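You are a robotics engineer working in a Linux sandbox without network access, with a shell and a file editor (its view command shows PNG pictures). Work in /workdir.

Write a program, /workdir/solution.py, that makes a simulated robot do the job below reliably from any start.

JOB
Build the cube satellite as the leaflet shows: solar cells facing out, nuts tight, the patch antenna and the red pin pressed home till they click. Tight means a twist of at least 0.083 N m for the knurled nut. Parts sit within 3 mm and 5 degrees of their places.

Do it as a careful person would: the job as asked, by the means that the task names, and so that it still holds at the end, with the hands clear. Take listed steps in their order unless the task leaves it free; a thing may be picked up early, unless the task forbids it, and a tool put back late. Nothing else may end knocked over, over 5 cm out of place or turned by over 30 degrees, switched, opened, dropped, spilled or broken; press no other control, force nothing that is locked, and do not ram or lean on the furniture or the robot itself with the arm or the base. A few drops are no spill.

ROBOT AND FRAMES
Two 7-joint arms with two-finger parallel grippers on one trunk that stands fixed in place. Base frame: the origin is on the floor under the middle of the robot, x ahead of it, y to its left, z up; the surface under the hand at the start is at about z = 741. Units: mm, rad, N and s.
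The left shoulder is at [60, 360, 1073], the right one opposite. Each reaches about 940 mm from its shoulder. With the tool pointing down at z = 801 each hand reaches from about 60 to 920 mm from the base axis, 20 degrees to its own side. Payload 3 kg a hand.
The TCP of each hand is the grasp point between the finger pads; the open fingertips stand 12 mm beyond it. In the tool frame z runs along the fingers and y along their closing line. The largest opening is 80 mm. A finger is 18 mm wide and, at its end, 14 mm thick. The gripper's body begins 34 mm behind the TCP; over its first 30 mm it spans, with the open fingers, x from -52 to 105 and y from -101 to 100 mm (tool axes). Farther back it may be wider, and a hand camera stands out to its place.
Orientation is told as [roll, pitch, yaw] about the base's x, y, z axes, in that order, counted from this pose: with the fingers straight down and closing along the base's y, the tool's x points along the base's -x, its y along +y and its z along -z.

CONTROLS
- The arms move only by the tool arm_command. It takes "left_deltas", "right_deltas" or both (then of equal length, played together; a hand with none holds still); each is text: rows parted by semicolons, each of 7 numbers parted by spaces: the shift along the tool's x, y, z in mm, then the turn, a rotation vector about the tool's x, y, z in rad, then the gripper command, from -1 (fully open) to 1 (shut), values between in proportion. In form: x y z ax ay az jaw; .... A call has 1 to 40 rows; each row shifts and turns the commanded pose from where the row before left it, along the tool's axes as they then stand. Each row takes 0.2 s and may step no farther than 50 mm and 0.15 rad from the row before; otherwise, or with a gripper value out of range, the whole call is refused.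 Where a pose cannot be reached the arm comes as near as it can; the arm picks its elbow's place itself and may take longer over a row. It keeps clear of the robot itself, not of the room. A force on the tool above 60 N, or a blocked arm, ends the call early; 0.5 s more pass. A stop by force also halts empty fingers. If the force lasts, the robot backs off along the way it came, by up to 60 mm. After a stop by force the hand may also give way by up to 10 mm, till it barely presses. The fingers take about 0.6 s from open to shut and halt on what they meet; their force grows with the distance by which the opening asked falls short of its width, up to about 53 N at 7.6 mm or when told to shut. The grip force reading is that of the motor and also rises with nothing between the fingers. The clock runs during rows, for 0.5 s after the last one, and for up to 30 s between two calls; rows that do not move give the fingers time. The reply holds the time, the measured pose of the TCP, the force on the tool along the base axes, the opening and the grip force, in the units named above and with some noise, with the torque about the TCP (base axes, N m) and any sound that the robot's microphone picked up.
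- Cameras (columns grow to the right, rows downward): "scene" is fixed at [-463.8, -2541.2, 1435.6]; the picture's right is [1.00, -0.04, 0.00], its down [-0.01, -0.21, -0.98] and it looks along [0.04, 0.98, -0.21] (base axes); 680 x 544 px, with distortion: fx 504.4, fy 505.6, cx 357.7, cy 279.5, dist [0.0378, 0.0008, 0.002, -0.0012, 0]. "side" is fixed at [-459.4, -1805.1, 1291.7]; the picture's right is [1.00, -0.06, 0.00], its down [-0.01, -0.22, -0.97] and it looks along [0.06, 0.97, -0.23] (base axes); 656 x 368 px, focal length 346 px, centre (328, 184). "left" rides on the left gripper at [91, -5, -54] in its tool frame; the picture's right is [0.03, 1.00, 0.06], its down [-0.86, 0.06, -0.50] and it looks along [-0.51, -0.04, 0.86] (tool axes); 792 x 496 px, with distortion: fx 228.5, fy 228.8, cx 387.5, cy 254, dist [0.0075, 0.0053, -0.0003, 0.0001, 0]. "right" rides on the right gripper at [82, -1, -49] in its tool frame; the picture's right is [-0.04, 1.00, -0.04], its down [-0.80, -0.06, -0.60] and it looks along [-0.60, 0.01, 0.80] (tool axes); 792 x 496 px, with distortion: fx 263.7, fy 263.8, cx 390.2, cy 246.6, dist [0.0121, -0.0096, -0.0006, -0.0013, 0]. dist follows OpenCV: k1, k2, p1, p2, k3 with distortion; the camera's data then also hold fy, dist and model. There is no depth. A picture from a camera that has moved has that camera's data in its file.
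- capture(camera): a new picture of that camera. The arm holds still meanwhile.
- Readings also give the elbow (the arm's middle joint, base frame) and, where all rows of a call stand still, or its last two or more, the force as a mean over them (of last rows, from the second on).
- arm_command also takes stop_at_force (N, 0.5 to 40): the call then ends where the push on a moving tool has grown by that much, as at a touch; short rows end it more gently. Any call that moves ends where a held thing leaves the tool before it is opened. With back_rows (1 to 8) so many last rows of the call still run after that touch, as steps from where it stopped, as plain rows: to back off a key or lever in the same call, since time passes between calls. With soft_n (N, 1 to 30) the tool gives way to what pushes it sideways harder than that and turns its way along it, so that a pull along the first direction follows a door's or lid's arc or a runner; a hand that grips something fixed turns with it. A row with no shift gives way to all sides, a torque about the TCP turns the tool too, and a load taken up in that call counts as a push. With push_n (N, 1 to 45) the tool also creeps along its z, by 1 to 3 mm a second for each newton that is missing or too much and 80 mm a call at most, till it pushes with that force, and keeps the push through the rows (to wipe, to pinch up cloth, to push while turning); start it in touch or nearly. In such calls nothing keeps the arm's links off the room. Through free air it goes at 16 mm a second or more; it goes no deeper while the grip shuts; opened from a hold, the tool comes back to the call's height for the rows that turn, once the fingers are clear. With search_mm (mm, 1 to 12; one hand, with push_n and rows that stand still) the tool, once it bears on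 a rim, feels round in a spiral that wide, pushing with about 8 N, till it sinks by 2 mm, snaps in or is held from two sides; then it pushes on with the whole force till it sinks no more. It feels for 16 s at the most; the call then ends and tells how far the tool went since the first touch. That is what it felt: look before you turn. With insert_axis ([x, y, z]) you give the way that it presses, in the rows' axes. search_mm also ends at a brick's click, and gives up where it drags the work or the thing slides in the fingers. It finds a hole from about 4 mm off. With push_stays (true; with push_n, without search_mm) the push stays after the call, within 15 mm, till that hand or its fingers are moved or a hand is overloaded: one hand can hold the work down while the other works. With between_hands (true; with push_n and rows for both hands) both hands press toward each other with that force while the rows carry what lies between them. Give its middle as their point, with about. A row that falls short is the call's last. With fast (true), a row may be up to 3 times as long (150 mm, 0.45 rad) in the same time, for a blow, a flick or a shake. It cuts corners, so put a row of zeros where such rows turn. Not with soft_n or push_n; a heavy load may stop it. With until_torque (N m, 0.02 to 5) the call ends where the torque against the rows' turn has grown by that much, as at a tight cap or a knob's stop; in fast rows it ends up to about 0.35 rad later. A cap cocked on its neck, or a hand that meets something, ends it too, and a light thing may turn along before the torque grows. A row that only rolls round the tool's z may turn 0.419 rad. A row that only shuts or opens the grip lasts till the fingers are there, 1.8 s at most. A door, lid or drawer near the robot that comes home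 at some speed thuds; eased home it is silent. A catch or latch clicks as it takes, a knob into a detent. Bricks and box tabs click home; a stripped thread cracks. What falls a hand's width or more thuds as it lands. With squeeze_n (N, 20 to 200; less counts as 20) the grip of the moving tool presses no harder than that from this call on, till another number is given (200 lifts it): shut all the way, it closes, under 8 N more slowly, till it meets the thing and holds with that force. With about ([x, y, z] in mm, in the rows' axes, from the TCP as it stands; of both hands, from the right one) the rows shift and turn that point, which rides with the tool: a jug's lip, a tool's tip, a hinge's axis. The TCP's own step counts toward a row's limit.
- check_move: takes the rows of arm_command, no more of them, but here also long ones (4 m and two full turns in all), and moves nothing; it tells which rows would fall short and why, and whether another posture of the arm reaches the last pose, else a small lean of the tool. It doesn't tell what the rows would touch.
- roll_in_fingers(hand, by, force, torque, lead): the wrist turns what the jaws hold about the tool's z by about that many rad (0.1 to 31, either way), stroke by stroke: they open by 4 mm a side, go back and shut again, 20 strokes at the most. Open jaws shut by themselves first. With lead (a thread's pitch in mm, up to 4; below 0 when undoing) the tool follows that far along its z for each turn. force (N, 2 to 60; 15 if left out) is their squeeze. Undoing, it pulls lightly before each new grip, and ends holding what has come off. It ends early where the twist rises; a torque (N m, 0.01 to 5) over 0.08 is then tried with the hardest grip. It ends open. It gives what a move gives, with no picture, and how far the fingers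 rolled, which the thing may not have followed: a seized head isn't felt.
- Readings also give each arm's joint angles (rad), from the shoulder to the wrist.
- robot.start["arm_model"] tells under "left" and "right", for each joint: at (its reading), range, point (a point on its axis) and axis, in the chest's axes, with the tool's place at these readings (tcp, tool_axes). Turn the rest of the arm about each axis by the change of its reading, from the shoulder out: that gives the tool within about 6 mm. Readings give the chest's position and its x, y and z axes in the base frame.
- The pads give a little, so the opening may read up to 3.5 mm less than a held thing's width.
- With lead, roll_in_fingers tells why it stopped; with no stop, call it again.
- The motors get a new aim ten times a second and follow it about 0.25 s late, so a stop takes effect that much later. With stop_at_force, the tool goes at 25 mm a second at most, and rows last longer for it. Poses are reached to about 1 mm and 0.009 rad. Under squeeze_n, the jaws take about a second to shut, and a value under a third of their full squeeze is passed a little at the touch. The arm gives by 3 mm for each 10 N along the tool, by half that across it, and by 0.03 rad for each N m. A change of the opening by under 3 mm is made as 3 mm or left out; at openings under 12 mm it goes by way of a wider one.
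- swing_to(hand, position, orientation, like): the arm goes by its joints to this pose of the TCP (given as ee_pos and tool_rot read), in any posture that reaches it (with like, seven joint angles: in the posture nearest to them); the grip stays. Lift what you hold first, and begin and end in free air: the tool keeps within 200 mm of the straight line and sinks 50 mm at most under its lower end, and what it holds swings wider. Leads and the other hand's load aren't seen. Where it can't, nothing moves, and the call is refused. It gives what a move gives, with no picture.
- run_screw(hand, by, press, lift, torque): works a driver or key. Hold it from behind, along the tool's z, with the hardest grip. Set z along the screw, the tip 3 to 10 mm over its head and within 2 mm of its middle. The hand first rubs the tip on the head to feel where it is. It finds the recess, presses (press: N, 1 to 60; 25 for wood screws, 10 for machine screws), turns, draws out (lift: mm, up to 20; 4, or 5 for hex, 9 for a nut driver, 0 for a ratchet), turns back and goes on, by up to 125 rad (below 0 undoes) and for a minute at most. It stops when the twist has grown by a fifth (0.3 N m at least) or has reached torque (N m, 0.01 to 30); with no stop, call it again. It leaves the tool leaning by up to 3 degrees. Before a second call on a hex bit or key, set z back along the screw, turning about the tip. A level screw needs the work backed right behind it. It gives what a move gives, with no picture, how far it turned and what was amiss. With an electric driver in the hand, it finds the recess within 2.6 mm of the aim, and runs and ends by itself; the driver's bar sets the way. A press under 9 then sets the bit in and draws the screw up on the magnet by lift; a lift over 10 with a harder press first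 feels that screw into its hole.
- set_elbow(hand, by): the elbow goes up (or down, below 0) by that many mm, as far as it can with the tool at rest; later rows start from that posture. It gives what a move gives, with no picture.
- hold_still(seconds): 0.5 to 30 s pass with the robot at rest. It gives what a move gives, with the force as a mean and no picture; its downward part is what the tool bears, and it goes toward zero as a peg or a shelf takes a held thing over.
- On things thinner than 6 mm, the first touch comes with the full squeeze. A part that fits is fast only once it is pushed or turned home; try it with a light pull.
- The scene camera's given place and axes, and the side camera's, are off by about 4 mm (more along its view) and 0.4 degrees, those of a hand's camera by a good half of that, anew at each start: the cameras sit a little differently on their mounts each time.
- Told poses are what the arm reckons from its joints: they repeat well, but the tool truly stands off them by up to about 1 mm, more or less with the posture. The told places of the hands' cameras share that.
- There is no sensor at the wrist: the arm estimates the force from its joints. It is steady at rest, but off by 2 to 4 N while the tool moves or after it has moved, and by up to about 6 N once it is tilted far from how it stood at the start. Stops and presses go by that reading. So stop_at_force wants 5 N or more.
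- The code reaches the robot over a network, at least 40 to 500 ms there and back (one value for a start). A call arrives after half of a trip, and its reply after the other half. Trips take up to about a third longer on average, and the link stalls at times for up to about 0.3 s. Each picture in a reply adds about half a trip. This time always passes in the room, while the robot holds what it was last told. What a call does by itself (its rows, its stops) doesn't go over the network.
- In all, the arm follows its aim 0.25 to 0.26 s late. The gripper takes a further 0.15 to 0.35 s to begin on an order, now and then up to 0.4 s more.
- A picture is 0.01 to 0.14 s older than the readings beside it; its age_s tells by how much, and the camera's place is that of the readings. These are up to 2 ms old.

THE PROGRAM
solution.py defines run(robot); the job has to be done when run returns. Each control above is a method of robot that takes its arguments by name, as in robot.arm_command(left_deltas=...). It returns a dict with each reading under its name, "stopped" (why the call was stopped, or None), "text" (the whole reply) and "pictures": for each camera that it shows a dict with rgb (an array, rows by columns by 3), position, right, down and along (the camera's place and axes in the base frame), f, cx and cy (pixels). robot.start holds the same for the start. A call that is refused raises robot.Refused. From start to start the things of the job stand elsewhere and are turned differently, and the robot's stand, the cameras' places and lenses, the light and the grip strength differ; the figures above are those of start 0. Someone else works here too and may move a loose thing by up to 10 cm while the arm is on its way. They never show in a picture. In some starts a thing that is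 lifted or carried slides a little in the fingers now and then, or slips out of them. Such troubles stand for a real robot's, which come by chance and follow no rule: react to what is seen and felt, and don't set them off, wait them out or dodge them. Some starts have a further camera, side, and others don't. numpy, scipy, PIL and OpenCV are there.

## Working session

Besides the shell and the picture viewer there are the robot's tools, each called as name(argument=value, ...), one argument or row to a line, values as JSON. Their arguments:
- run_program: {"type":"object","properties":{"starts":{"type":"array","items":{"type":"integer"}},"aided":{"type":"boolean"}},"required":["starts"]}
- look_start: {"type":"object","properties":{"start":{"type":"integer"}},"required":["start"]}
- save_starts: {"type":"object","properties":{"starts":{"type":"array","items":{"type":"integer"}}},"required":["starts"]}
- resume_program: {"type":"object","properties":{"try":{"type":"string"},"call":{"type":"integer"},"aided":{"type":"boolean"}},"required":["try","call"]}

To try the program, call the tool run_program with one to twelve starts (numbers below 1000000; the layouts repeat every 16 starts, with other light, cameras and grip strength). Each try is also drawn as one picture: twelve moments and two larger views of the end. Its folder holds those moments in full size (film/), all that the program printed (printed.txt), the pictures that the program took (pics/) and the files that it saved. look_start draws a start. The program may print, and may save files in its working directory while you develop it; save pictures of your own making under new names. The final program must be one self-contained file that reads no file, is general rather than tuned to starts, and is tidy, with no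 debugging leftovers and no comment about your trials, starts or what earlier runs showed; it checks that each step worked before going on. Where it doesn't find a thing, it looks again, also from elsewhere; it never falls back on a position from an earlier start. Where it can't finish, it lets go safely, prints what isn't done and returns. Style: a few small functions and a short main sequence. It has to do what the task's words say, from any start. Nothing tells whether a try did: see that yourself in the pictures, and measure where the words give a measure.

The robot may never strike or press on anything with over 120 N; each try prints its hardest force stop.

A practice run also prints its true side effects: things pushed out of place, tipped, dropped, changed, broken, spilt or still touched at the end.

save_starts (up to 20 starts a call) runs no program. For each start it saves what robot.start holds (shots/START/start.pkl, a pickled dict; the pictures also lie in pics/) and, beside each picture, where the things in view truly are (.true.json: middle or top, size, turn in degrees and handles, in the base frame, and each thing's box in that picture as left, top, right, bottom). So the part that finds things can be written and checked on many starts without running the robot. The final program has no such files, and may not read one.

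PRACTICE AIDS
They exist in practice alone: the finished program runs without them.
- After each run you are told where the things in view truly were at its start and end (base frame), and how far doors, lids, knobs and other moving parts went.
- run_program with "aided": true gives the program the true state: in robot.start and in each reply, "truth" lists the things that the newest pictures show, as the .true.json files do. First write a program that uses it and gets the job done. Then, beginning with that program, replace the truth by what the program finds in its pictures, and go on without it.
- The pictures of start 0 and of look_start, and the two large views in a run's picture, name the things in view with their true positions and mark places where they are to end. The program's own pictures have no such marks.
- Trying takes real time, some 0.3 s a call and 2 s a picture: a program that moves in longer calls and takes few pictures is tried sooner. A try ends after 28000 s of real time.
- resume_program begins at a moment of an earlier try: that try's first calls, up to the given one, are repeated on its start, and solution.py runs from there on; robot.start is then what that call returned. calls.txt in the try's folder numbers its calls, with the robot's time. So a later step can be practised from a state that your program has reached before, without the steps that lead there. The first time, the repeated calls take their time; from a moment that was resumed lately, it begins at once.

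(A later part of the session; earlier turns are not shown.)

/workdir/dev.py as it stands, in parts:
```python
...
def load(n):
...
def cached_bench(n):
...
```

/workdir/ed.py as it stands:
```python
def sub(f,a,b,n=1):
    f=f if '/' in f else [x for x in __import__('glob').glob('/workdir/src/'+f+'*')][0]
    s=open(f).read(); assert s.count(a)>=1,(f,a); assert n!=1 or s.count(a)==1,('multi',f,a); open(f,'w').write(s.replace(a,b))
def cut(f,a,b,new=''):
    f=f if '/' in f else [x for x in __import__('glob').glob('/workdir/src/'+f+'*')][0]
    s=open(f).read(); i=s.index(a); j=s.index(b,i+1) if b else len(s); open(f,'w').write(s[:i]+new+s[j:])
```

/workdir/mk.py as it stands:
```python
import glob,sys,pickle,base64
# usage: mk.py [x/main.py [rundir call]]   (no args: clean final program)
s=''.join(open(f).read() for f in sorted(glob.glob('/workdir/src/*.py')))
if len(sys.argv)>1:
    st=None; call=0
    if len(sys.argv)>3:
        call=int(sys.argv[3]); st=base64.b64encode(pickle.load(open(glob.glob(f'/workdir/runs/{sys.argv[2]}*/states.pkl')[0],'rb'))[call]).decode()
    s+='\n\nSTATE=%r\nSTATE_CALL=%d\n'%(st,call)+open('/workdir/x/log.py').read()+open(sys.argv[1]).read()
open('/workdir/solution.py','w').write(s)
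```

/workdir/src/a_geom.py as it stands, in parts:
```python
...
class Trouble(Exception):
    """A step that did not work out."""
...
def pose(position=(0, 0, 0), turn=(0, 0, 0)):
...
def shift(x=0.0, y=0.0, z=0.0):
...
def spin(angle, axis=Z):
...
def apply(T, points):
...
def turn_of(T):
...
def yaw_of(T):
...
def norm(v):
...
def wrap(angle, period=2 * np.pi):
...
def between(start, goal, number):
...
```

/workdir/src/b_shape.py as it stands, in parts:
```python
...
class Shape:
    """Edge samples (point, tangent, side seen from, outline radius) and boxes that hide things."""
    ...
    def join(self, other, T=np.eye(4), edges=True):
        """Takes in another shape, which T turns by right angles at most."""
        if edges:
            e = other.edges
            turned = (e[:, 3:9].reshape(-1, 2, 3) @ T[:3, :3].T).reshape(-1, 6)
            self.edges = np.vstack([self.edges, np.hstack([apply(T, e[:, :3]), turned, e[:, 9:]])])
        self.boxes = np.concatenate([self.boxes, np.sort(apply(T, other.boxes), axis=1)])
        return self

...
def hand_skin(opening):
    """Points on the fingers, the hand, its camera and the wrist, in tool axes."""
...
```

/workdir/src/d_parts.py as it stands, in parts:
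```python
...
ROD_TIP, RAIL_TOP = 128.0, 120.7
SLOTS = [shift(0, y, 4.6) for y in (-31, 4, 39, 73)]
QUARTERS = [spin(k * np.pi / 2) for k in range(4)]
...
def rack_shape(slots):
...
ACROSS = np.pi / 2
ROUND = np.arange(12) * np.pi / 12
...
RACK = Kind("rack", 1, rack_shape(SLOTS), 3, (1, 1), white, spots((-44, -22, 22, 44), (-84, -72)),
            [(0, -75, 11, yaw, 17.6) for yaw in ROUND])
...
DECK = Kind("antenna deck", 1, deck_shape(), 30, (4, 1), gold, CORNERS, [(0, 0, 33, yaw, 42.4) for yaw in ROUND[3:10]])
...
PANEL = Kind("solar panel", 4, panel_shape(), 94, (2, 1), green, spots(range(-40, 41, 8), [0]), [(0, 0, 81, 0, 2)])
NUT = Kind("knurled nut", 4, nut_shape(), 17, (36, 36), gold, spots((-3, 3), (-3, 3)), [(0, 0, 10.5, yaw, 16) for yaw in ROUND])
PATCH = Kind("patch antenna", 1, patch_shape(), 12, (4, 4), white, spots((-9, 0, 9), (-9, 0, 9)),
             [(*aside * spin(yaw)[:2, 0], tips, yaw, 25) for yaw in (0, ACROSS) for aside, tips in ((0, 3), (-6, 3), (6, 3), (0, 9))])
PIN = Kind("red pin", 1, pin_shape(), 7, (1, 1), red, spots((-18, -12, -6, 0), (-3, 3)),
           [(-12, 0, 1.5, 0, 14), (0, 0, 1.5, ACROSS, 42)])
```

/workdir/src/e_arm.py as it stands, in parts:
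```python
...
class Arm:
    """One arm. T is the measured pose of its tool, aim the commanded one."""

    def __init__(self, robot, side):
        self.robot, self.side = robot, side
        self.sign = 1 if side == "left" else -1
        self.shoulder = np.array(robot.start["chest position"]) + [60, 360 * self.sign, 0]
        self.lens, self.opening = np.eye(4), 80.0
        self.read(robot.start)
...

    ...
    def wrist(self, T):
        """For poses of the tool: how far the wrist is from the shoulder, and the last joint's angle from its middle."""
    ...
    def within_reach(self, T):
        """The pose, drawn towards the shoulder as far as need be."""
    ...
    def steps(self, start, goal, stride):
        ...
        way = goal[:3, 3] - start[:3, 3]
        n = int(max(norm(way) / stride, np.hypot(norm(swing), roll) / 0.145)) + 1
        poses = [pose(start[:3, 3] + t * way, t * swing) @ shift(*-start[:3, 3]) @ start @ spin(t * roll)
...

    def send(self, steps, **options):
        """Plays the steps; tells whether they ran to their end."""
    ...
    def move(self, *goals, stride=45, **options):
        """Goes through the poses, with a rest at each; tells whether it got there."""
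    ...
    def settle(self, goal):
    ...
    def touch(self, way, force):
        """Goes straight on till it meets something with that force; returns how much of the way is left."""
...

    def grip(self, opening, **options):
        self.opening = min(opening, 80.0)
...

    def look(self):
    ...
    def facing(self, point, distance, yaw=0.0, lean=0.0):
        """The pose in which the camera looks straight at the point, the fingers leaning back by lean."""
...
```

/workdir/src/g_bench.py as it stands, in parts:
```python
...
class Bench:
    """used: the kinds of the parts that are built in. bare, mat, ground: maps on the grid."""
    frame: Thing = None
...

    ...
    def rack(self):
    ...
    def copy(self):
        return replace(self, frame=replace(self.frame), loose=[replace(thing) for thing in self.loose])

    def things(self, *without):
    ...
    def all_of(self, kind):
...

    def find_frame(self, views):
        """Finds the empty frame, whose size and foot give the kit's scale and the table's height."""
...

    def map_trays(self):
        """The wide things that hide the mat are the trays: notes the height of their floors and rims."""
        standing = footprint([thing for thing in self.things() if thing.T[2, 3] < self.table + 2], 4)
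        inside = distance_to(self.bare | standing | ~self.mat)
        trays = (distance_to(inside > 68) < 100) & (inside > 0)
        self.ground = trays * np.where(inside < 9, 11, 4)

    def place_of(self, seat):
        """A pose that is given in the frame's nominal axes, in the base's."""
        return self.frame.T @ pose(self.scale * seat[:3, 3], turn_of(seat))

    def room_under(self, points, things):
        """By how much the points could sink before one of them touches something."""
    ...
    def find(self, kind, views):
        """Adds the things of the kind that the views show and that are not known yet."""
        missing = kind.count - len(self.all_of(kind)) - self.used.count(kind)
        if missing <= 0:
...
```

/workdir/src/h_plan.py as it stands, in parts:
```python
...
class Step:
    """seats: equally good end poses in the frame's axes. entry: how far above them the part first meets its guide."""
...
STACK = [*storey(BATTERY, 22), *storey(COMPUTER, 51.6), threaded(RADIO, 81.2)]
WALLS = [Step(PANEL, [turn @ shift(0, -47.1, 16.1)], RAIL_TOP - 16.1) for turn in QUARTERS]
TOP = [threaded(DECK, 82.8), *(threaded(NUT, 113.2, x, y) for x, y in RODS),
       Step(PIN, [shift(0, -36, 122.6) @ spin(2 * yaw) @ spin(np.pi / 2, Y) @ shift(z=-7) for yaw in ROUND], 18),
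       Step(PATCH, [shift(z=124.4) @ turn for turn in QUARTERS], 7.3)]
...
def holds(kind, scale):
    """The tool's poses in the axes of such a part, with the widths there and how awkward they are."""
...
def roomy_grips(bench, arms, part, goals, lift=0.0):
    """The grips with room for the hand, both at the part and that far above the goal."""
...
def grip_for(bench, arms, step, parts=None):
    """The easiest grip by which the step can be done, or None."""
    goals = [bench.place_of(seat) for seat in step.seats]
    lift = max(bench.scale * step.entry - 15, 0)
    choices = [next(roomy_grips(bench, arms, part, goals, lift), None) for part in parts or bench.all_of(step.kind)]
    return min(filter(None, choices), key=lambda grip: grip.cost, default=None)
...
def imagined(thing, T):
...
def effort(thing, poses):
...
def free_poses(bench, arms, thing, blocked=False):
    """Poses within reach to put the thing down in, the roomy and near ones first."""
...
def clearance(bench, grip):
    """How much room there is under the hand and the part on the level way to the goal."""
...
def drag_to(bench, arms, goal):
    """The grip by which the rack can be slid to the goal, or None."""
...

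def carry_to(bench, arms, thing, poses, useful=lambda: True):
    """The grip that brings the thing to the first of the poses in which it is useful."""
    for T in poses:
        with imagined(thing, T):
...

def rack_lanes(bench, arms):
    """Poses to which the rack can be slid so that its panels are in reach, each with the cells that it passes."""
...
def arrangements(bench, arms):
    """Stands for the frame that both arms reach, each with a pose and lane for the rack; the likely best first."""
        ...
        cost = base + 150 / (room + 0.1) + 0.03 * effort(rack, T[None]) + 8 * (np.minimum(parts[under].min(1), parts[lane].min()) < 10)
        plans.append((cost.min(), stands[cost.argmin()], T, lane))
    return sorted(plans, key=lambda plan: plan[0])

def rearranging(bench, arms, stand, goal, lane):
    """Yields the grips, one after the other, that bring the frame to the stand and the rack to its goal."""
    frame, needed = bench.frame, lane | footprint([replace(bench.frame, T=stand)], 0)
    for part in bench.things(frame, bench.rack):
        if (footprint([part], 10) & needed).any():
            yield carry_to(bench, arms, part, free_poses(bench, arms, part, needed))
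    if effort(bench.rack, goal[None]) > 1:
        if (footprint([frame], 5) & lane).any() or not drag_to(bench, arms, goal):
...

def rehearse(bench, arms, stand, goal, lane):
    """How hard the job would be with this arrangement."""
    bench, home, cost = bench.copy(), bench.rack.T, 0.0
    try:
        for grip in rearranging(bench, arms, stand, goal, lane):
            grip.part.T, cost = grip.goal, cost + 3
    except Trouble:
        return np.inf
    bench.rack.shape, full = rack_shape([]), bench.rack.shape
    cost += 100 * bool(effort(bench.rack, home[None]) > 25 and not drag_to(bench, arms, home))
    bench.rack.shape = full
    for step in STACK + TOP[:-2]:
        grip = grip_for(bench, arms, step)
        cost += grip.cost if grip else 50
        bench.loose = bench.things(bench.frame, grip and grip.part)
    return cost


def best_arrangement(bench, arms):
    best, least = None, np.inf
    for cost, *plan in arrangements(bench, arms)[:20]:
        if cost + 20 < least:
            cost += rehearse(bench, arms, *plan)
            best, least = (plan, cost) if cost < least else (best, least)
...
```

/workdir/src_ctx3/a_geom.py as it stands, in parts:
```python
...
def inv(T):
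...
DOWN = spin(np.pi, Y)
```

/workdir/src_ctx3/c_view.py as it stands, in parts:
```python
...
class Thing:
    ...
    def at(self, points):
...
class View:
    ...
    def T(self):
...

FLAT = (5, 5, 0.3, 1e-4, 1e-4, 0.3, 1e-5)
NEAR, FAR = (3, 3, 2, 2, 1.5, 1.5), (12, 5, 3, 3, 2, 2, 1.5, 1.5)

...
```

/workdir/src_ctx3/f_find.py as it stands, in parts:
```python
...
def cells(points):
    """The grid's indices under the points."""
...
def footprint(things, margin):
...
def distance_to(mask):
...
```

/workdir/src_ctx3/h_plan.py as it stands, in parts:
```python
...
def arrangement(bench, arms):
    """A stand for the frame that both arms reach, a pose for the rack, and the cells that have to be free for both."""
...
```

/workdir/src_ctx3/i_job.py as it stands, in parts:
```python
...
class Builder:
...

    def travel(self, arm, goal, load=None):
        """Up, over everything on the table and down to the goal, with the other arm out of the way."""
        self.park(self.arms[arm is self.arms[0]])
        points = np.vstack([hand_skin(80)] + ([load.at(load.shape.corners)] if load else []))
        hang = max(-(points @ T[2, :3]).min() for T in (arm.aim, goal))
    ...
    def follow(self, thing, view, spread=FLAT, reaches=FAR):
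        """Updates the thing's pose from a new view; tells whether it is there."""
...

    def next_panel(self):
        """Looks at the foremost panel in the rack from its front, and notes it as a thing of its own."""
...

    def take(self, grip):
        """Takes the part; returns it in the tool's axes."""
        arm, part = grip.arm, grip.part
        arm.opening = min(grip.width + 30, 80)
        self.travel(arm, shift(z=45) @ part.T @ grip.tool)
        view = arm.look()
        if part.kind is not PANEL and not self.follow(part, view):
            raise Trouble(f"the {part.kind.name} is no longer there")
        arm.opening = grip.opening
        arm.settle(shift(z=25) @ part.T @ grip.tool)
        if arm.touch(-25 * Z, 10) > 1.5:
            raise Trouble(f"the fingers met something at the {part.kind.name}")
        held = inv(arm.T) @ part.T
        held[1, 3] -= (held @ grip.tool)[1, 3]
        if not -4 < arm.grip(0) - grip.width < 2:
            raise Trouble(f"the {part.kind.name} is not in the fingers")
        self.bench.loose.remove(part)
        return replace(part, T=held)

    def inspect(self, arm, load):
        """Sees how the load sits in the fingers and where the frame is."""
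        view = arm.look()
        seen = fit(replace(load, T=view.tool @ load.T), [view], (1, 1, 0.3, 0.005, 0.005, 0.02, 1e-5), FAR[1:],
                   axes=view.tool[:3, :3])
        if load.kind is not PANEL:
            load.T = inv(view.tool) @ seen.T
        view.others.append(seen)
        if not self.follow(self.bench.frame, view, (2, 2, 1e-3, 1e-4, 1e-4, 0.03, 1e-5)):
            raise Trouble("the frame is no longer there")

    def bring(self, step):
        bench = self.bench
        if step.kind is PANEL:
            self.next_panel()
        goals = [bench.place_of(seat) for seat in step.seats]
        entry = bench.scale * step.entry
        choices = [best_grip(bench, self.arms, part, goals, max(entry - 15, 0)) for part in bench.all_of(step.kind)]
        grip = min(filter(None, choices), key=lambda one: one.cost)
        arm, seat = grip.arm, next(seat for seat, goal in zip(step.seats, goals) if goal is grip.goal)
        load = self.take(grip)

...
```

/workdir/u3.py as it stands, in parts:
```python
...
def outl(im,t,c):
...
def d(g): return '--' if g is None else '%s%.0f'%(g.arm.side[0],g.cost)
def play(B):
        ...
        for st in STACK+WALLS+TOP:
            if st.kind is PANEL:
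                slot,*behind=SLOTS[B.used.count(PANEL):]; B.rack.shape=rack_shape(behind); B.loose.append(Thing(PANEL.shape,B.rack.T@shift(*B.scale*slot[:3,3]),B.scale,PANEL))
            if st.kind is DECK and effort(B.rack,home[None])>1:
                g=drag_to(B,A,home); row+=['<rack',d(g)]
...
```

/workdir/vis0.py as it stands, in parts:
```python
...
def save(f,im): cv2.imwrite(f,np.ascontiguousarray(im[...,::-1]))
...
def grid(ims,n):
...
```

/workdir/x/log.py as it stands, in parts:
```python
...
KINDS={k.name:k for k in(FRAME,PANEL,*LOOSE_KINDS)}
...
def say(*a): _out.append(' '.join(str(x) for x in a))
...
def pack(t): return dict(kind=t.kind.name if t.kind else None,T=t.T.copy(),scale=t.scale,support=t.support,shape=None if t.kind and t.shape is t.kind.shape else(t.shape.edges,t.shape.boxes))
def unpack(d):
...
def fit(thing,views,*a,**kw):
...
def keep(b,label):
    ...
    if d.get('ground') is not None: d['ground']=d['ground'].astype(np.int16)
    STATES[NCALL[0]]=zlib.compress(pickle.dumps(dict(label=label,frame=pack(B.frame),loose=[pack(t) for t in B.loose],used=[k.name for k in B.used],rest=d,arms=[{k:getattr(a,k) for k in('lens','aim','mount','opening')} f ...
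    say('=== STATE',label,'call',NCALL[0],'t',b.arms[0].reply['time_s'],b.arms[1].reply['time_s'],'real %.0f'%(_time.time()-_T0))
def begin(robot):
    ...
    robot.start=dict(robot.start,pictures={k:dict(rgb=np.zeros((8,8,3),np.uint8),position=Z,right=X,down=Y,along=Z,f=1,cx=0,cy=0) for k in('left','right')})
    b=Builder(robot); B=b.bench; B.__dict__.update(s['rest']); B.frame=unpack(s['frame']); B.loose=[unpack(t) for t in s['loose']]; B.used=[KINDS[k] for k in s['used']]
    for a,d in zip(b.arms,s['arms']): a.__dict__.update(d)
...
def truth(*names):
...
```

View /workdir/v/t.png

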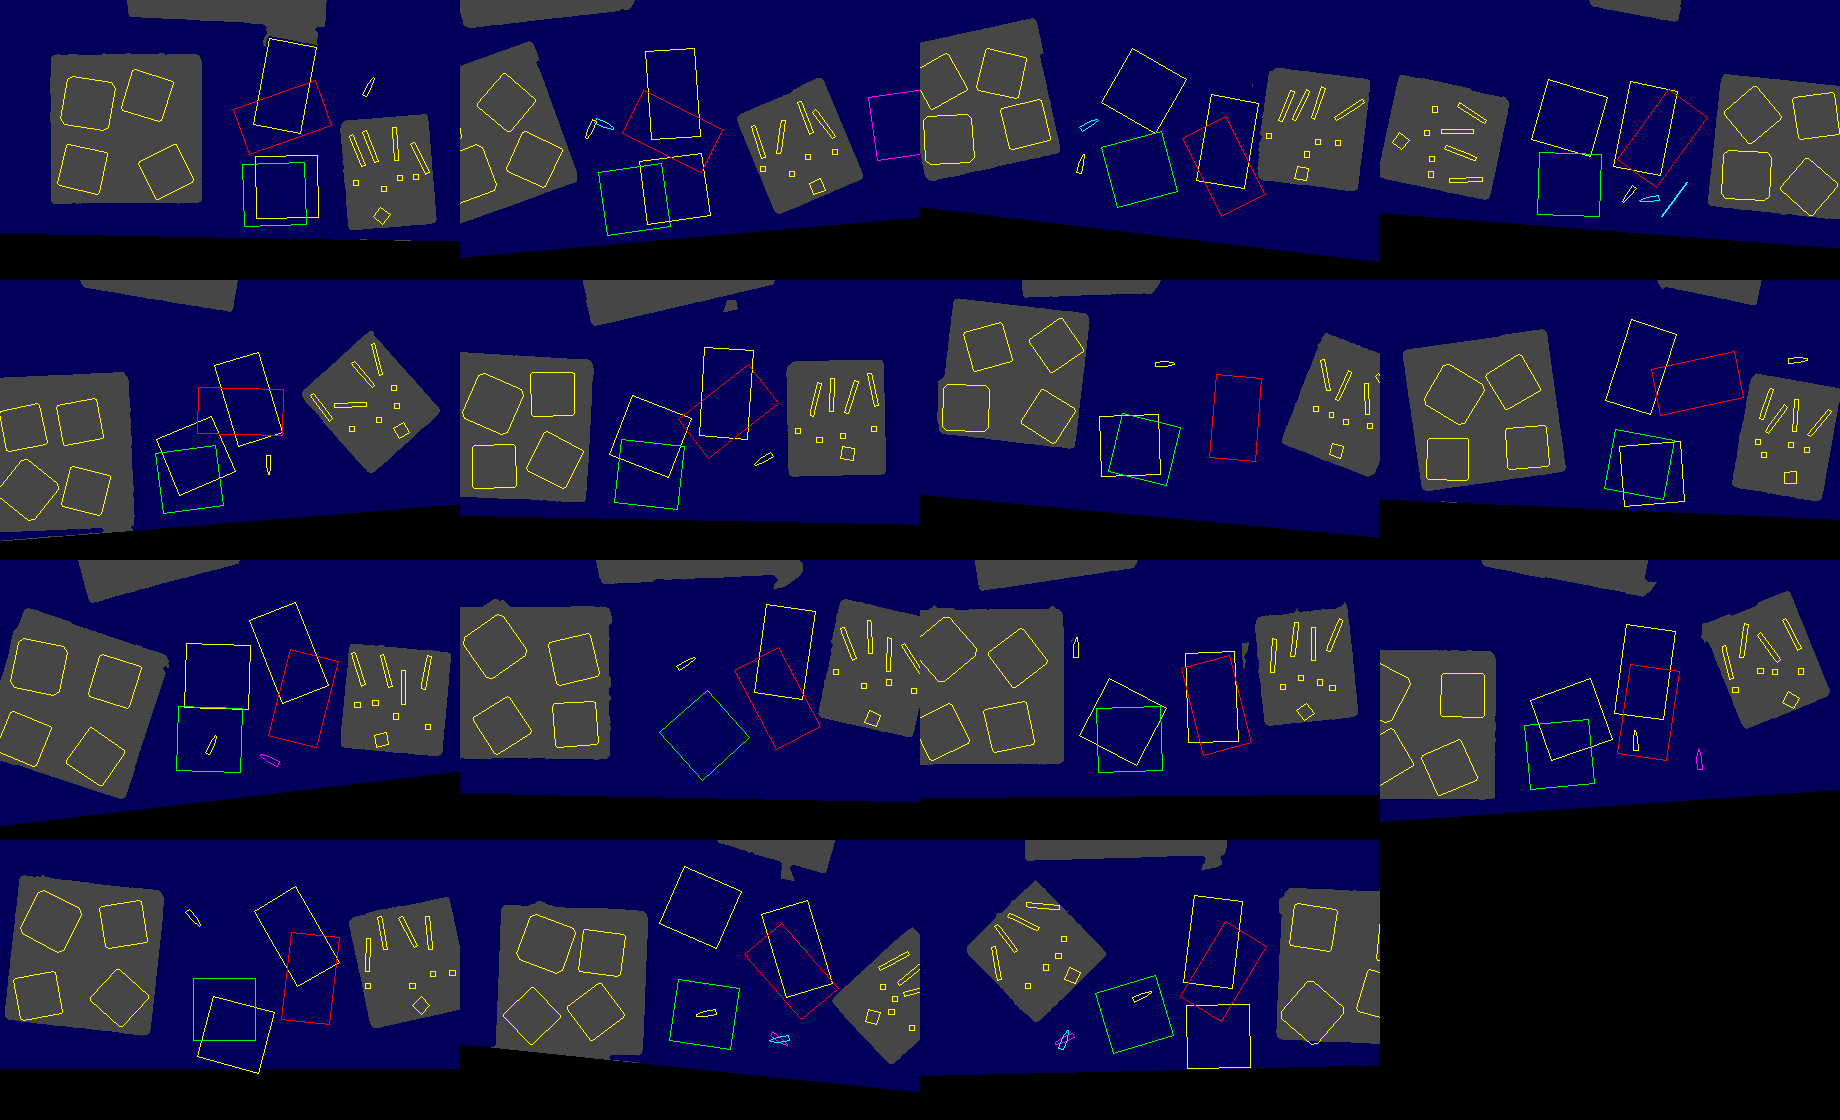

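```bash
cd /workdir && cat > d1.py <<'EOF'
from u3 import *
B=cached_bench(22)
for st in STACK+WALLS+TOP[:-2]: B.frame.shape.join(st.kind.shape,st.seats[0])
p=B.all_of(PIN)[0]; p.T=shift(700,-150,B.table); B.loose=[p]; B.ground=B.ground*0
tools,w,aw=holds(PIN,p.scale)
for i in range(22):
    t=tools[i]; sk=hand_skin(w[i]+8)
    e=[B.place_of(s)@t for s in TOP[-2].seats]
    if e[0][2,2]<-0.3: print(i,'%.2f'%e[0][2,2],'pick room %.1f'%B.room_under(apply(p.T@t,sk),[p]),[(round(np.degrees(wrap(np.arctan2(*(-x[1::-1,2]))-yaw_of(B.frame.T)+ACROSS))),round(float(B.room_under(apply(x,sk),[B.frame])))) for x in e])
EOF
export OMP_NUM_THREADS=1; python3 d1.py
```

```text
0 -0.71 pick room -38.9 [(90, -5), (120, -5), (150, -3), (180, -11), (-150, -5), (-120, -5), (-90, -5), (-60, -2), (-30, -11), (0, -3), (30, -11), (60, -2)]
1 -0.59 pick room -21.9 [(90, -5), (120, -5), (150, -3), (180, -10), (-150, -5), (-120, -5), (-90, -5), (-60, -3), (-30, -8), (0, -1), (30, -8), (60, -3)]
2 -0.45 pick room -4.4 [(90, -4), (120, -9), (150, -19), (180, -9), (-150, -5), (-120, -9), (-90, -4), (-60, -4), (-30, -7), (0, -3), (30, -7), (60, -4)]
3 -0.31 pick room 1.4 [(90, -3), (120, -14), (150, -30), (180, -14), (-150, -30), (-120, -16), (-90, -3), (-60, -3), (-30, -6), (0, -8), (30, -6), (60, -3)]
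18 -0.31 pick room 1.4 [(90, -3), (120, -65), (150, -92), (180, -76), (-150, -88), (-120, -65), (-90, -3), (-60, -3), (-30, -6), (0, -8), (30, -6), (60, -3)]
19 -0.45 pick room 1.4 [(90, -4), (120, -29), (150, -72), (180, -43), (-150, -72), (-120, -29), (-90, -4), (-60, -4), (-30, -7), (0, -3), (30, -7), (60, -4)]
20 -0.59 pick room 1.4 [(90, -5), (120, -9), (150, -42), (180, -21), (-150, -42), (-120, -9), (-90, -5), (-60, -3), (-30, -8), (0, -1), (30, -8), (60, -3)]
21 -0.71 pick room 1.4 [(90, -5), (120, -5), (150, -20), (180, -11), (-150, -20), (-120, -5), (-90, -5), (-60, -2), (-30, -11), (0, -3), (30, -11), (60, -2)]
```

```bash
cd /workdir && cat > /tmp/e1.py <<'EOF'
import sys; sys.path.insert(0,'/workdir')
from ed import *
sub('g_','"""used: the kinds of the parts that are built in. bare, mat, ground: maps on the grid."""','"""used: the parts that are built in, in the frame\'s nominal axes. bare, mat, ground: maps on the grid."""')
sub('g_','''        return replace(self, frame=replace(self.frame), loose=[replace(thing) for thing in self.loose])
''','''        return replace(self, frame=replace(self.frame), loose=[replace(one) for one in self.loose], used=[*self.used])
''')
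sub('g_','''    def find_frame(''','''    def built_in(self, kind):
        return sum(part.kind is kind for part in self.used)

    def single_out_panel(self):
        """Makes the foremost panel in the rack a thing of its own."""
        slot, *behind = SLOTS[self.built_in(PANEL):]
        self.rack.shape = rack_shape(behind)
        self.loose.append(Thing(PANEL.shape, self.rack.T @ shift(*self.scale * slot[:3, 3]), self.scale, PANEL))

    def build_in(self, part, seat):
        self.loose.remove(part)
        self.used.append(replace(part, T=seat))
        self.frame.shape = Shape().join(self.frame.shape).join(part.shape, seat, edges=part.kind not in (PANEL, NUT, PIN))

    def find_frame(''')
sub('g_','''    def room_under(''','''    def seat_at(self, place):
        seat = inv(self.frame.T) @ place
        return pose(seat[:3, 3] / self.scale, turn_of(seat))

    def room_under(''')
sub('g_','self.used.count(kind)','self.built_in(kind)')
sub('b_','''        """Takes in another shape, which T turns by right angles at most."""''','''        """Takes in another shape; its boxes are turned by the nearest right angles."""''')
sub('b_','''        self.boxes = np.concatenate([self.boxes, np.sort(apply(T, other.boxes), axis=1)])''','''        middles, halves = apply(T, other.boxes.mean(1)), np.ptp(other.boxes, axis=1) @ T[:3, :3].T ** 2 / 2
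        self.boxes = np.concatenate([self.boxes, np.stack([middles - halves, middles + halves], 1)])''')
sub('b_','its boxes are turned by the nearest right angles.','its boxes stay along the axes.')
sub('h_','''WALLS = [Step(PANEL, [turn @ shift(0, -47.1, 16.1)], RAIL_TOP - 16.1) for turn in QUARTERS]''','''WALLS = 4 * [Step(PANEL, [turn @ shift(0, -47.1, 16.1) for turn in QUARTERS], RAIL_TOP - 16.1)]''')
sub('h_','''    goals = [bench.place_of(seat) for seat in step.seats]
    lift = max(bench.scale * step.entry - 15, 0)
''','''    goals = [bench.place_of(seat) for seat in step.seats if all(norm((seat - part.T)[:3, 3]) > 1 for part in bench.used)]
    lift = bench.scale * max(step.entry - 15, step.entry / 2)
''')
cut('h_','def rehearse(','def best_arr','''def rehearse(bench, arms, stand, goal, lane):
    """How hard the job would be with this arrangement."""
    bench, home, cost = bench.copy(), bench.rack.T, 0.0
    try:
        for grip in rearranging(bench, arms, stand, goal, lane):
            grip.part.T, cost = grip.goal, cost + 3
        for step in STACK + WALLS + TOP:
            if step.kind is PANEL:
                bench.single_out_panel()
            if step.kind is DECK and effort(bench.rack, home[None]) > 10:
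                bench.rack.T, cost = home, cost + (0 if drag_to(bench, arms, home) else 200)
            if not grip_for(bench, arms, step):
                grip = regrip(bench, arms, step)
                grip.part.T, cost = grip.goal, cost + 3 + grip.cost
            grip = grip_for(bench, arms, step)
            bench.build_in(grip.part, bench.seat_at(grip.goal))
            cost += grip.cost
    except Trouble:
        return 1e4 - 100 * len(bench.used)
    return cost


''')
sub('h_','def rack_lanes(','''def regrip(bench, arms, step):
    """The grip that lays a part for the step where it can be taken as the step needs."""
    if step.kind is PANEL or not bench.all_of(step.kind):
        raise Trouble(f"there is no {step.kind.name} to be taken")
    part = bench.all_of(step.kind)[0]
    return carry_to(bench, arms, part, free_poses(bench, arms, part), lambda: grip_for(bench, arms, step, [part]))


def rack_lanes(''')
sub('h_','if cost + 20 < least','if cost + 55 < least')
cut('/workdir/u3.py','            if st.kind is PANEL:','            if st.kind is DECK','            if st.kind is PANEL: B.single_out_panel()\n')
cut('/workdir/u3.py','                p=B.all_of','    except','''                g=regrip(B,A,st); p=g.part; p.T=g.goal; outl(im,p,(0,255,255)); row+=['>',d(g)]; g=grip_for(B,A,st)
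            if g.cost>3.5: row+=[st.kind.name[:2]+':'+d(g)]
            B.build_in(g.part,B.seat_at(g.goal))
''')
EOF
python3 /tmp/e1.py; export OMP_NUM_THREADS=1; timeout 560 python3 u3.py
```

```text
0 6s [726. 631.] >fra r3 >rac r9 >fra r3 | ba:l11 <rack r9 re:r13 7s
17 5s [613. 731.] >fra r3 >rac l9 >fra r3 | ba:l9 <rack l10 > l1 re:l14 6s
18 6s [707. 727.] >rac r8 >fra l6 | ba:l13 co:l6 <rack r8 > l4 re:l13 7s
19 6s [649. 742.] >fra l3 >rac r8 >fra l3 | <rack r8 > r1 re:r13 8s
20 4s [626. 712.] >fra l3 >rac r8 | <rack r8 > r1 re:r13 5s
21 6s [644. 728.] >fra l3 >rac r9 >fra l3 | <rack r9 re:r13 7s
22 5s [712. 722.] >fra l3 | ba:l5 co:l10 > r7 re:l12 6s
23 5s [724. 662.] >fra l3 >rac r10 >fra l3 | <rack r10 > r3 re:r13 6s
24 6s [685. 716.] >red l2 >rac r8 >fra l4 | <rack r8 > l4 re:l12 8s
25 131s [676. 707.] >rac r8 >fra r3 | <rack r8 > r5 re:l13 131s
27 190s [680. 721.] >rac r8 >fra l3 | <rack r8 TROUBLE there is no way to bring the red pin to a better place 199s
28 138s [631. 726.] >red r10 >fra l3 >rac r8 | <rack r8 > r4 re:l13 139s
```

```bash
cd /workdir && cat > d1.py <<'EOF'
from u3 import *
B=cached_bench(27); c,*plan=arrangements(B,A)[0]; B.frame.T=plan[0]; print(np.degrees(wrap(yaw_of(B.frame.T)-ACROSS)))
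for st in STACK+WALLS+TOP[:-2]: B.frame.shape.join(st.kind.shape,st.seats[0])
p=B.all_of(PIN)[0]; B.loose=[p,B.rack]; B.rack.shape=rack_shape([])
P=free_poses(B,A,p); u=[]
for T in P:
    with imagined(p,T):
        if grip_for(B,A,TOP[-2],[p]): u.append(T)
print(len(P),len(u))
tools,w,aw=holds(PIN,p.scale); t=tools[21]; sk=hand_skin(w[21]+8)
e=[B.place_of(s)@t for s in TOP[-2].seats]
print([(round(np.degrees(wrap(np.arctan2(*(-x[1::-1,2]))))),round(float(B.room_under(apply(x,sk),[B.frame]))),[np.round(a.wrist(x),1).tolist() for a in A]) for x in e])
EOF
export OMP_NUM_THREADS=1; python3 d1.py
```

```text
-87.85218675352274
500 257
[(2, -5, [[766.0, 1.8], [775.7, -1.8]]), (32, -5, [[703.4, 1.3], [796.7, -2.4]]), (62, -27, [[622.1, 1.0], [773.0, -2.9]]), (92, -14, [[546.4, 0.6], [712.1, 2.9]]), (122, -27, [[501.6, 0.0], [631.3, 2.5]]), (152, -5, [[492.2, -0.9], [554.4, 2.2]]), (-178, -5, [[506.7, -1.7], [507.3, 1.6]]), (-148, 0, [[558.7, -2.2], [496.3, 0.8]]), (-118, -7, [[637.5, -2.6], [509.1, -0.1]]), (-88, 6, [[716.9, -3.0], [558.7, -0.6]]), (-58, -7, [[774.0, 2.9], [636.6, -1.0]]), (-28, 0, [[792.3, 2.3], [716.7, -1.4]])]
```

```bash
cd /workdir && cat > d1.py <<'EOF'
from u3 import *
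for n in 27,29,25:
  B=cached_bench(n); c,*plan=arrangements(B,A)[0]; B.frame.T=plan[0]; print(n,B.frame.T[:2,3],np.degrees(wrap(yaw_of(B.frame.T)-ACROSS)))
  for st in STACK+WALLS+TOP[:-2]: B.frame.shape.join(st.kind.shape,st.seats[0])
  p=B.all_of(PIN)[0]; B.loose=[p,B.rack]; B.rack.shape=rack_shape([])
  tools,w,aw=holds(PIN,p.scale); print('rim',distance_to(B.ground>0)[cells(p.T[:3,3])])
  for i,t in enumerate(tools):
    sk=apply(p.T@t,hand_skin(w[i]+8)); st=[np.round(a.wrist(p.T@t),1).tolist() for a in A]
    if min(s[0] for s in st)<715 and B.room_under(sk,[])>-10: print(i,st,'%.0f %.0f %.0f'%(B.room_under(sk,[]),B.room_under(sk,[B.frame]),B.room_under(sk,[B.rack])))
EOF
export OMP_NUM_THREADS=1; python3 d1.py
```

```text
27 [660.  40.] -87.85218675352274
rim 15.5938
3 [[669.6, -1.1], [798.6, 1.5]] -9 -9 -9
4 [[693.1, -1.0], [818.9, 1.4]] -9 -9 -9
17 [[693.1, 2.1], [818.9, -1.7]] -9 -9 -9
18 [[669.6, 2.1], [798.6, -1.6]] -9 -9 -9
19 [[651.5, 2.0], [782.1, -1.6]] -9 -9 -9
20 [[639.5, 2.0], [769.7, -1.5]] -9 -9 -9
21 [[634.0, 1.9], [761.3, -1.3]] -9 -9 -9
29 [680.  10.] -89.94475607293934
rim 62.0
41 [[712.3, 3.1], [821.0, -0.8]] 1 1 1
42 [[700.6, -3.1], [821.3, -0.7]] 1 1 1
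43 [[693.3, -3.0], [823.6, -0.7]] 1 1 1
25 [668.275 -30.356] 131.77279208331515
rim 156.0
2 [[682.6, -0.0], [754.1, 2.4]] -4 -84 -4
3 [[698.5, -0.1], [752.9, 2.4]] 2 -83 2
18 [[698.5, 3.0], [752.9, -0.8]] 2 -83 2
19 [[682.6, 3.1], [754.1, -0.7]] 2 -84 2
20 [[671.2, -3.1], [757.2, -0.7]] 2 -86 2
21 [[664.1, -2.9], [762.1, -0.6]] 2 -94 2
24 [[716.6, -2.0], [688.1, 0.6]] -4 -129 -4
25 [[726.0, -1.9], [706.2, 0.6]] 2 -112 2
40 [[726.0, 1.2], [706.2, -2.5]] 2 -21 2
41 [[716.6, 1.1], [688.1, -2.5]] 2 -53 2
42 [[710.0, 1.0], [676.5, -2.6]] 2 -67 2
43 [[706.2, 0.9], [671.7, -2.6]] 2 -93 2
```

```bash
cd /workdir && cat > /tmp/e1.py <<'EOF'
import sys; sys.path.insert(0,'/workdir')
from ed import *
sub('d_','''[(-12, 0, 1.5, 0, 14), (0, 0, 1.5, ACROSS, 42)])''','''[(-12, 0, 1.5, 0, 14), *((-9, 0, 1.5, yaw, 27) for yaw in (-0.9, -0.5, 0.5, 0.9)),
            *((0, y, 1.5, yaw, 44) for yaw in ROUND[5:8] for y in (-4, 0, 4))])''')
sub('h_','''def carry_to(bench, arms, thing, poses, useful=lambda: True):
    """The grip that brings the thing to the first of the poses in which it is useful."""
    for T in poses:''','''def can_take(bench, arms, thing):
    return any(roomy_grips(bench, arms, thing, [thing.T]))


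def carry_to(bench, arms, thing, poses, useful=lambda: True):
    """The grip that brings the thing to the first of the poses in which it is useful."""
    for T in poses if can_take(bench, arms, thing) else []:''')
sub('h_','''    for part in bench.things(frame, bench.rack):
        if (footprint([part], 10) & needed).any():
            yield carry_to(bench, arms, part, free_poses(bench, arms, part, needed))
''','''
    def stays_handy():
        with imagined(frame, stand):
            return can_take(bench, arms, part)

    for part in bench.things(frame, bench.rack):
        if (footprint([part], 10) & needed).any() or not stays_handy():
            yield carry_to(bench, arms, part, free_poses(bench, arms, part, needed), stays_handy)
''')
sub('h_','''        plans.append((cost.min(), stands[cost.argmin()], T, lane))
''','''        for _ in range(4):
            stand = stands[cost.argmin()]
            repeats = sum(norm((stand - plan[1])[:3, 3]) < 30 for plan in plans)
            plans.append((cost.min() + repeats, stand, T, lane))
            cost[norm((stands - stand)[:, :3, 3]) < 45] = np.inf
''')
sub('h_','[:20]:','[:30]:')
EOF
python3 /tmp/e1.py; export OMP_NUM_THREADS=1; timeout 560 python3 u3.py 25 27 28 29 30 31 22
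```

```text
25 14s [723. 692.] >rac r8 | <rack r8 > l14 re:l13 16s
27 7s [680. 721.] >rac r8 >fra l3 | <rack r8 > l5 re:l13 9s
28 22s [613. 731.] >red r1 >fra l4 >rac r14 >fra l4 | <rack r8 re:r12 24s
29 8s [698. 719.] >rac r8 >fra r3 | <rack r8 > l8 re:l13 12s
30 5s [724. 694.] >red r1 >rac r8 >fra l12 | <rack r8 > r1 re:r13 6s
31 7s [694. 724.] >red l1 >fra r3 >rac r8 | sp:l5 <rack r8 > l2 re:r13 8s
22 6s [707. 676.] >fra l3 | ba:l5 co:l10 > r8 re:l14 6s
```

```bash
cd /workdir && cat > d1.py <<'EOF'
from dev import *
d=load(22); v=d['V']['left_leaf']; t=[t for t in d['truth'] if 'leaf' in t['name'] or 'instr' in t['name']]; print(t)
save('v/t.png',cv2.resize(v.rgb[::-1,::-1],None,fx=2,fy=2,interpolation=cv2.INTER_CUBIC))
EOF
python3 d1.py; ls runs/002_start0 runs/003_start0 runs/004_start0 | head -70
```

```text
[]
runs/002_start0:
a.pkl
b.pkl
c.pkl
calls.txt
d.pkl
e.pkl
f.pkl
film.png
g.pkl
printed.txt
solution.py

runs/003_start0:
a.pkl
b.pkl
c.pkl
calls.txt
e.pkl
f.pkl
film.png
printed.txt
solution.py

runs/004_start0:
b0.pkl
b1.pkl
b2.pkl
b3.pkl
calls.txt
f0.pkl
f1.pkl
f2.pkl
f3.pkl
f4.pkl
f5.pkl
f6.pkl
f7.pkl
film.png
g0.pkl
g1.pkl
g2.pkl
g3.pkl
g4.pkl
printed.txt
s0.pkl
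s1.pkl
s2.pkl
s3.pkl
solution.py
```

View /workdir/v/t.png

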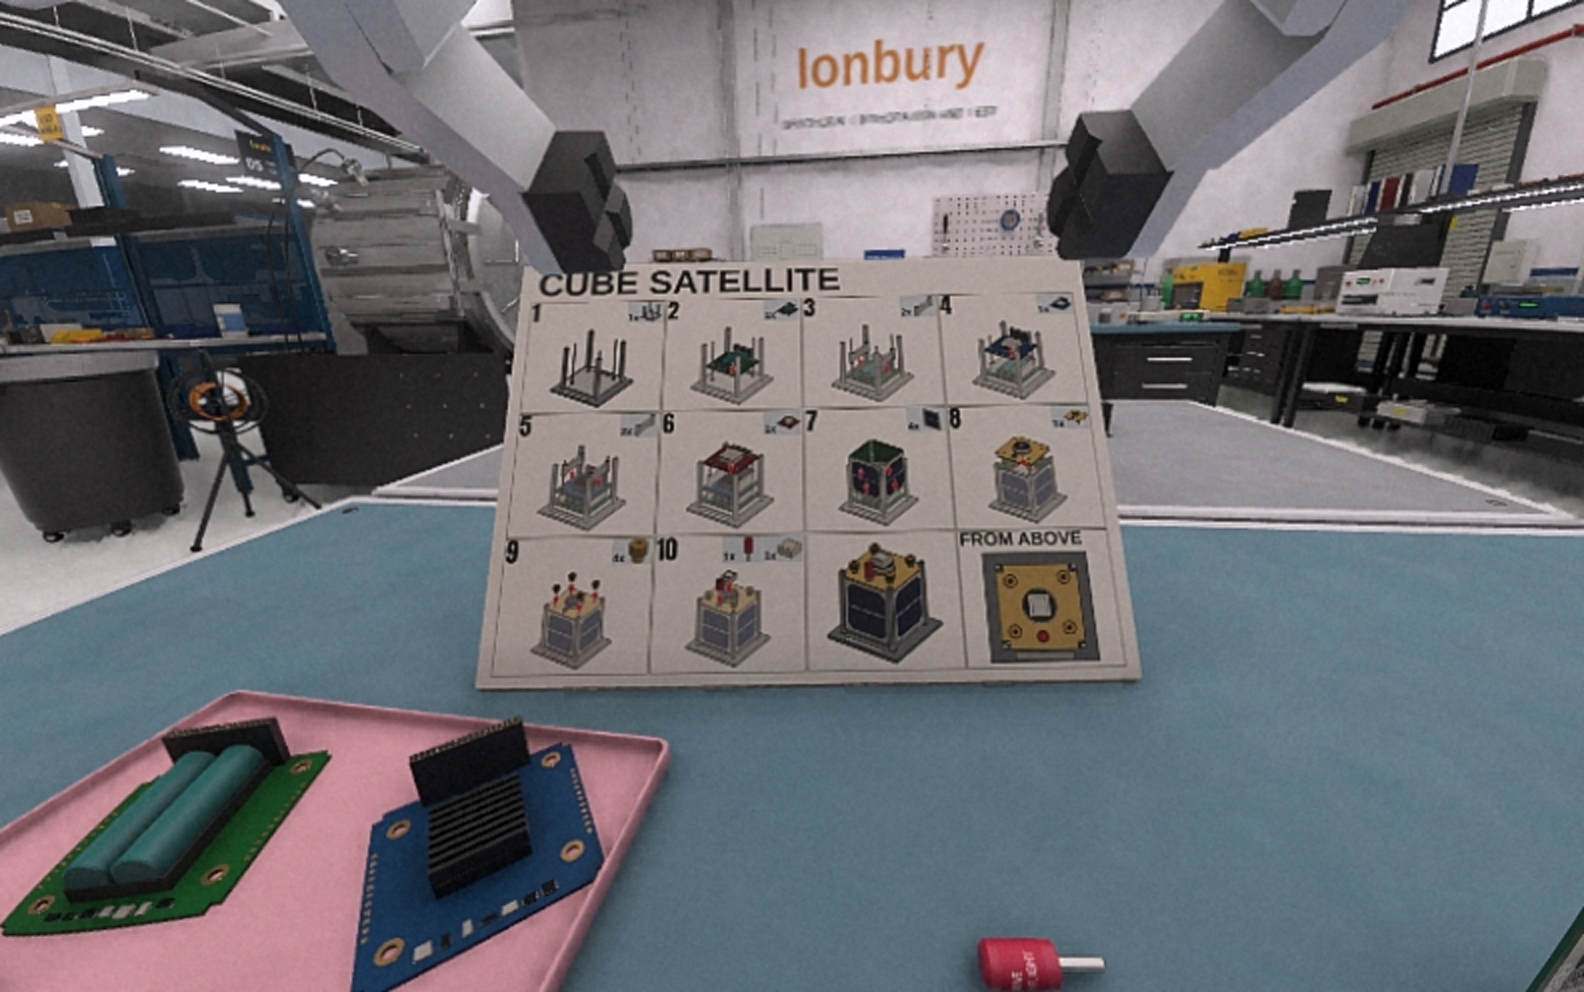

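```bash
cd /workdir && cat > /tmp/e1.py <<'EOF'
import sys; sys.path.insert(0,'/workdir')
from ed import *
cut('g_','    def map_trays','    def place_of','''    def map_trays(self):
        """Wide things that hide the mat are trays with a floor and a rim if parts lie on them, else tall like the leaflet."""
        standing = footprint([thing for thing in self.things() if thing.T[2, 3] < self.table + 2], 4)
        inside = distance_to(self.bare | standing | ~self.mat)
        wide, _ = ndimage.label((distance_to(inside > 68) < 100) & (inside > 0))
        trays = np.isin(wide, [wide[cells(thing.T[:3, 3])] for thing in self.loose])
        self.ground = (wide > 0) * np.where(trays, np.where(inside < 9, 11, 4), 200)

''')
sub('e_','self.lens, self.opening = np.eye(4), 80.0','self.lens, self.opening, self.load = np.eye(4), 80.0, None')
sub('e_','"""One arm. T is the measured pose of its tool, aim the commanded one."""','"""One arm. T is the measured pose of its tool, aim the commanded one; load is what it holds, in the tool\'s axes."""')
sub('e_','''    def grip(self''','''    def roll(self, angle):
        rows = int(abs(angle) / 0.41) + 1
        self.send(rows * [spin(angle / rows)] + [np.eye(4)])
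        self.aim = self.aim @ spin(angle)

    def grip(self''')
sub('i_','def travel(self, arm, goal, load=None):','def travel(self, arm, goal):')
sub('i_','([load.at(load.shape.corners)] if load else [])','([arm.load.at(arm.load.shape.corners)] if arm.load else [])')
cut('i_','    def next_panel',None,'''    def take(self, grip):
        arm, part = grip.arm, grip.part
        arm.opening = min(grip.width + 30, 80)
        self.travel(arm, shift(z=45) @ part.T @ grip.tool)
        view = arm.look()
        if part.kind is not PANEL and not self.follow(part, view):
            raise Trouble(f"the {part.kind.name} is no longer there")
        arm.opening = grip.opening
        arm.settle(shift(z=25) @ part.T @ grip.tool)
        if arm.touch(-25 * Z, 10) > 1.5:
            raise Trouble(f"the fingers met something at the {part.kind.name}")
        held = inv(arm.T) @ part.T
        held[1, 3] -= (held @ grip.tool)[1, 3]
        if not min(width for *_, width in part.kind.grips) * part.scale - 4 < arm.grip(0, squeeze_n=200) < grip.width + 2:
            raise Trouble(f"the {part.kind.name} is not in the fingers")
        arm.load = replace(part, T=held)

    def let_go(self, grip):
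        arm = grip.arm
        arm.grip(grip.opening)
        arm.load = None
        arm.move(shift(z=50) @ arm.aim)
        arm.grip(80)

    def relocate(self, grip):
        """Slides the rack, or carries anything else low over the table, to the grip's goal."""
        arm, part = grip.arm, grip.part
        self.take(grip)
        lift = 0 if part.kind is RACK else 12 - clearance(self.bench, grip)
        arm.move(*(shift(z=lift) @ T @ inv(arm.load.T) for T in between(part.T, grip.goal, 13)), stride=20)
        if lift:
            arm.touch(-lift * Z, 12)
        part.T = grip.goal
        self.let_go(grip)
        if not self.follow(part, arm.look()):
            raise Trouble(f"the {part.kind.name} is not where it was put")

    def arrange(self):
        """Brings the frame and the panels within reach."""
        self.rack_home = self.bench.rack.T
        for grip in rearranging(self.bench, self.arms, *best_arrangement(self.bench, self.arms)):
            self.relocate(grip)

    def put_rack_back(self):
        if effort(self.bench.rack, self.rack_home[None]) > 10:
            self.relocate(drag_to(self.bench, self.arms, self.rack_home))

    def next_panel(self):
        """Looks at the foremost panel in the rack from its front, and notes how it stands in its slot."""
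        bench, rack = self.bench, self.bench.rack
        middle = rack.at(SLOTS[bench.built_in(PANEL)][:3, 3] + 80 * Z)
        arm = min(self.arms, key=lambda one: norm(one.shoulder - middle))
        self.travel(arm, arm.within_reach(arm.facing(middle, 150, yaw_of(rack.T) + ACROSS)))
        view = arm.look()
        if not self.follow(rack, view):
            raise Trouble("the rack is no longer there")
        bench.single_out_panel()
        panel = bench.loose.pop()
        tries = [fit(replace(panel, T=panel.T @ shift(x) @ spin(lean, X) @ turn), [view],
                     (2, 0.5, 0.3, 0.02, 1e-4, 0.01, 1e-5), NEAR, bench.things(), panel.T[:3, :3])
                 for x, lean, turn in product((-1.5, 1.5), (-0.025, 0, 0.025), QUARTERS[:1])]
        bench.loose.append(max(tries, key=lambda one: one.support))

    def inspect(self, arm):
        """Sees how the load sits in the fingers and where the frame is."""
        view, load = arm.look(), arm.load
        seen = fit(replace(load, T=view.tool @ load.T), [view], (1, 1, 0.3, 0.005, 0.005, 0.02, 1e-5), FAR[1:],
                   axes=view.tool[:3, :3])
        if load.kind is not PANEL:
            load.T = inv(view.tool) @ seen.T
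        view.others.append(seen)
        if not self.follow(self.bench.frame, view, STANDING):
            raise Trouble("the frame is no longer there")

    def lead_in(self, step, grip, seat):
        """Brings the load onto its rods or into its slot, as far as the hand has room."""
        arm, bench, entry = grip.arm, self.bench, self.bench.scale * step.entry

        def tool_at(lift):
            return shift(z=lift) @ bench.place_of(seat) @ inv(arm.load.T)

        self.travel(arm, tool_at(entry + 20))
        for x, y in (0, 0), (0, 0), (1, 0), (-1, 0), (0, 1), (0, -1):
            self.inspect(arm)
            arm.settle(tool_at(entry + 4) @ shift(x, y))
            lowest = max(3 - bench.room_under(apply(tool_at(0), grip.skin), bench.things(grip.part)), -1)
            if lowest + arm.touch((lowest - entry - 4) * Z, 12) < entry - 4:
                return
            arm.move(tool_at(entry + 20))
        raise Trouble(f"the {step.kind.name} does not go in")

    def upright(self, arm, point, yaws=2 * ROUND):
        """The tool with its fingertips at a point of the frame, in the yaw that leaves the last joint most play."""
        poses = [shift(z=12) @ self.bench.place_of(pose(point, yaw * Z)) @ DOWN for yaw in yaws]
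        return min(poses, key=lambda T: abs(arm.wrist(T)[1]))

    def stroke(self, arm, middle, angle, squeeze):
        arm.settle(middle @ spin(-angle / 2))
        arm.grip(0, squeeze_n=squeeze)
        arm.roll(angle)
        arm.grip(21)

    def mount(self, step):
        bench = self.bench
        if step.kind is PANEL:
            self.next_panel()
        if not grip_for(bench, self.arms, step):
            self.relocate(regrip(bench, self.arms, step))
        grip = grip_for(bench, self.arms, step)
        seat = bench.seat_at(grip.goal)
        self.take(grip)
        self.lead_in(step, grip, seat)
        if step.kind is NUT:
            self.screw_on(grip.arm, seat)
        self.let_go(grip)
        seen = fit(replace(grip.part, T=bench.place_of(seat)), [grip.arm.look()], (1, 1, 3, 0.01, 0.01, 0.02, 1e-5), others=[bench.frame])
        if step.kind in (PIN, PATCH):
            self.press_home(grip.arm, step, seat)
        bench.build_in(grip.part, seat)
''')
sub('c_','''FLAT = (5, 5, 0.3, 1e-4, 1e-4, 0.3, 1e-5)
''','''FLAT, STANDING = (5, 5, 0.3, 1e-4, 1e-4, 0.3, 1e-5), (3, 3, 1e-3, 1e-4, 1e-4, 0.05, 1e-5)
''')
sub('e_','n = int(max(norm(way) / stride, np.hypot(norm(swing), roll) / 0.145)) + 1','n = int(max(norm(way) / stride, np.hypot(norm(swing), roll) / 0.145)) + 1')
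sub('/workdir/x/log.py',"used=[k.name for k in B.used],rest=d","used=[pack(t) for t in B.used],rest=d,own={k:v for k,v in b.__dict__.items() if k not in('robot','bench','arms')}")
sub('/workdir/x/log.py',"B.used=[KINDS[k] for k in s['used']]","B.used=[Thing(None,np.eye(4),1,KINDS[k]) if isinstance(k,str) else unpack(k) for k in s['used']]; b.__dict__.update(s.get('own',{}))")
EOF
python3 /tmp/e1.py; cat > x/m7.py <<'EOF'
def press_home(self,arm,step,seat):
    B=self.bench; top=apply(seat,step.kind.shape.corners)[:,2].max()
    T=self.upright(arm,[*seat[:2,3],top],ROUND[[6]]+[0,np.pi]); arm.opening=0
    self.travel(arm,shift(z=30)@T); arm.settle(shift(z=25)@T); say('left',arm.touch(-30*Z,8)); arm.look(); truth(step.kind.name)
    for f in 15,30,45:
        arm.send([np.eye(4)]*8,push_n=f); say(arm.reply['text'][-300:] if f==15 else '', list(arm.reply.keys()) if f==15 else ''); say('height',arm.T[2,3]-T[2,3]); arm.look(); truth(step.kind.name)
    arm.move(shift(z=50)@T); arm.opening=80; arm.settle(shift(z=50)@T)
    fit(Thing(step.kind.shape,B.place_of(seat),B.scale,step.kind),[arm.look()],(1,1,3,.01,.01,.02,1e-5),others=[B.frame]); truth(step.kind.name,'frame','deck')
Builder.press_home=press_home
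def main(b):
    B=b.bench; say('table',B.table,B.scale); a=b.arms[1]
    for k in range(6): b.robot.hold_still(seconds=2); say(b.robot.last['right_ft_torque'])
    for k in range(6): a.send([np.eye(4)])
    for step in TOP[-2:]: b.mount(step); keep(b,step.kind.name)
EOF
python3 mk.py x/m7.py 013 202
```

```text
(no output)
```

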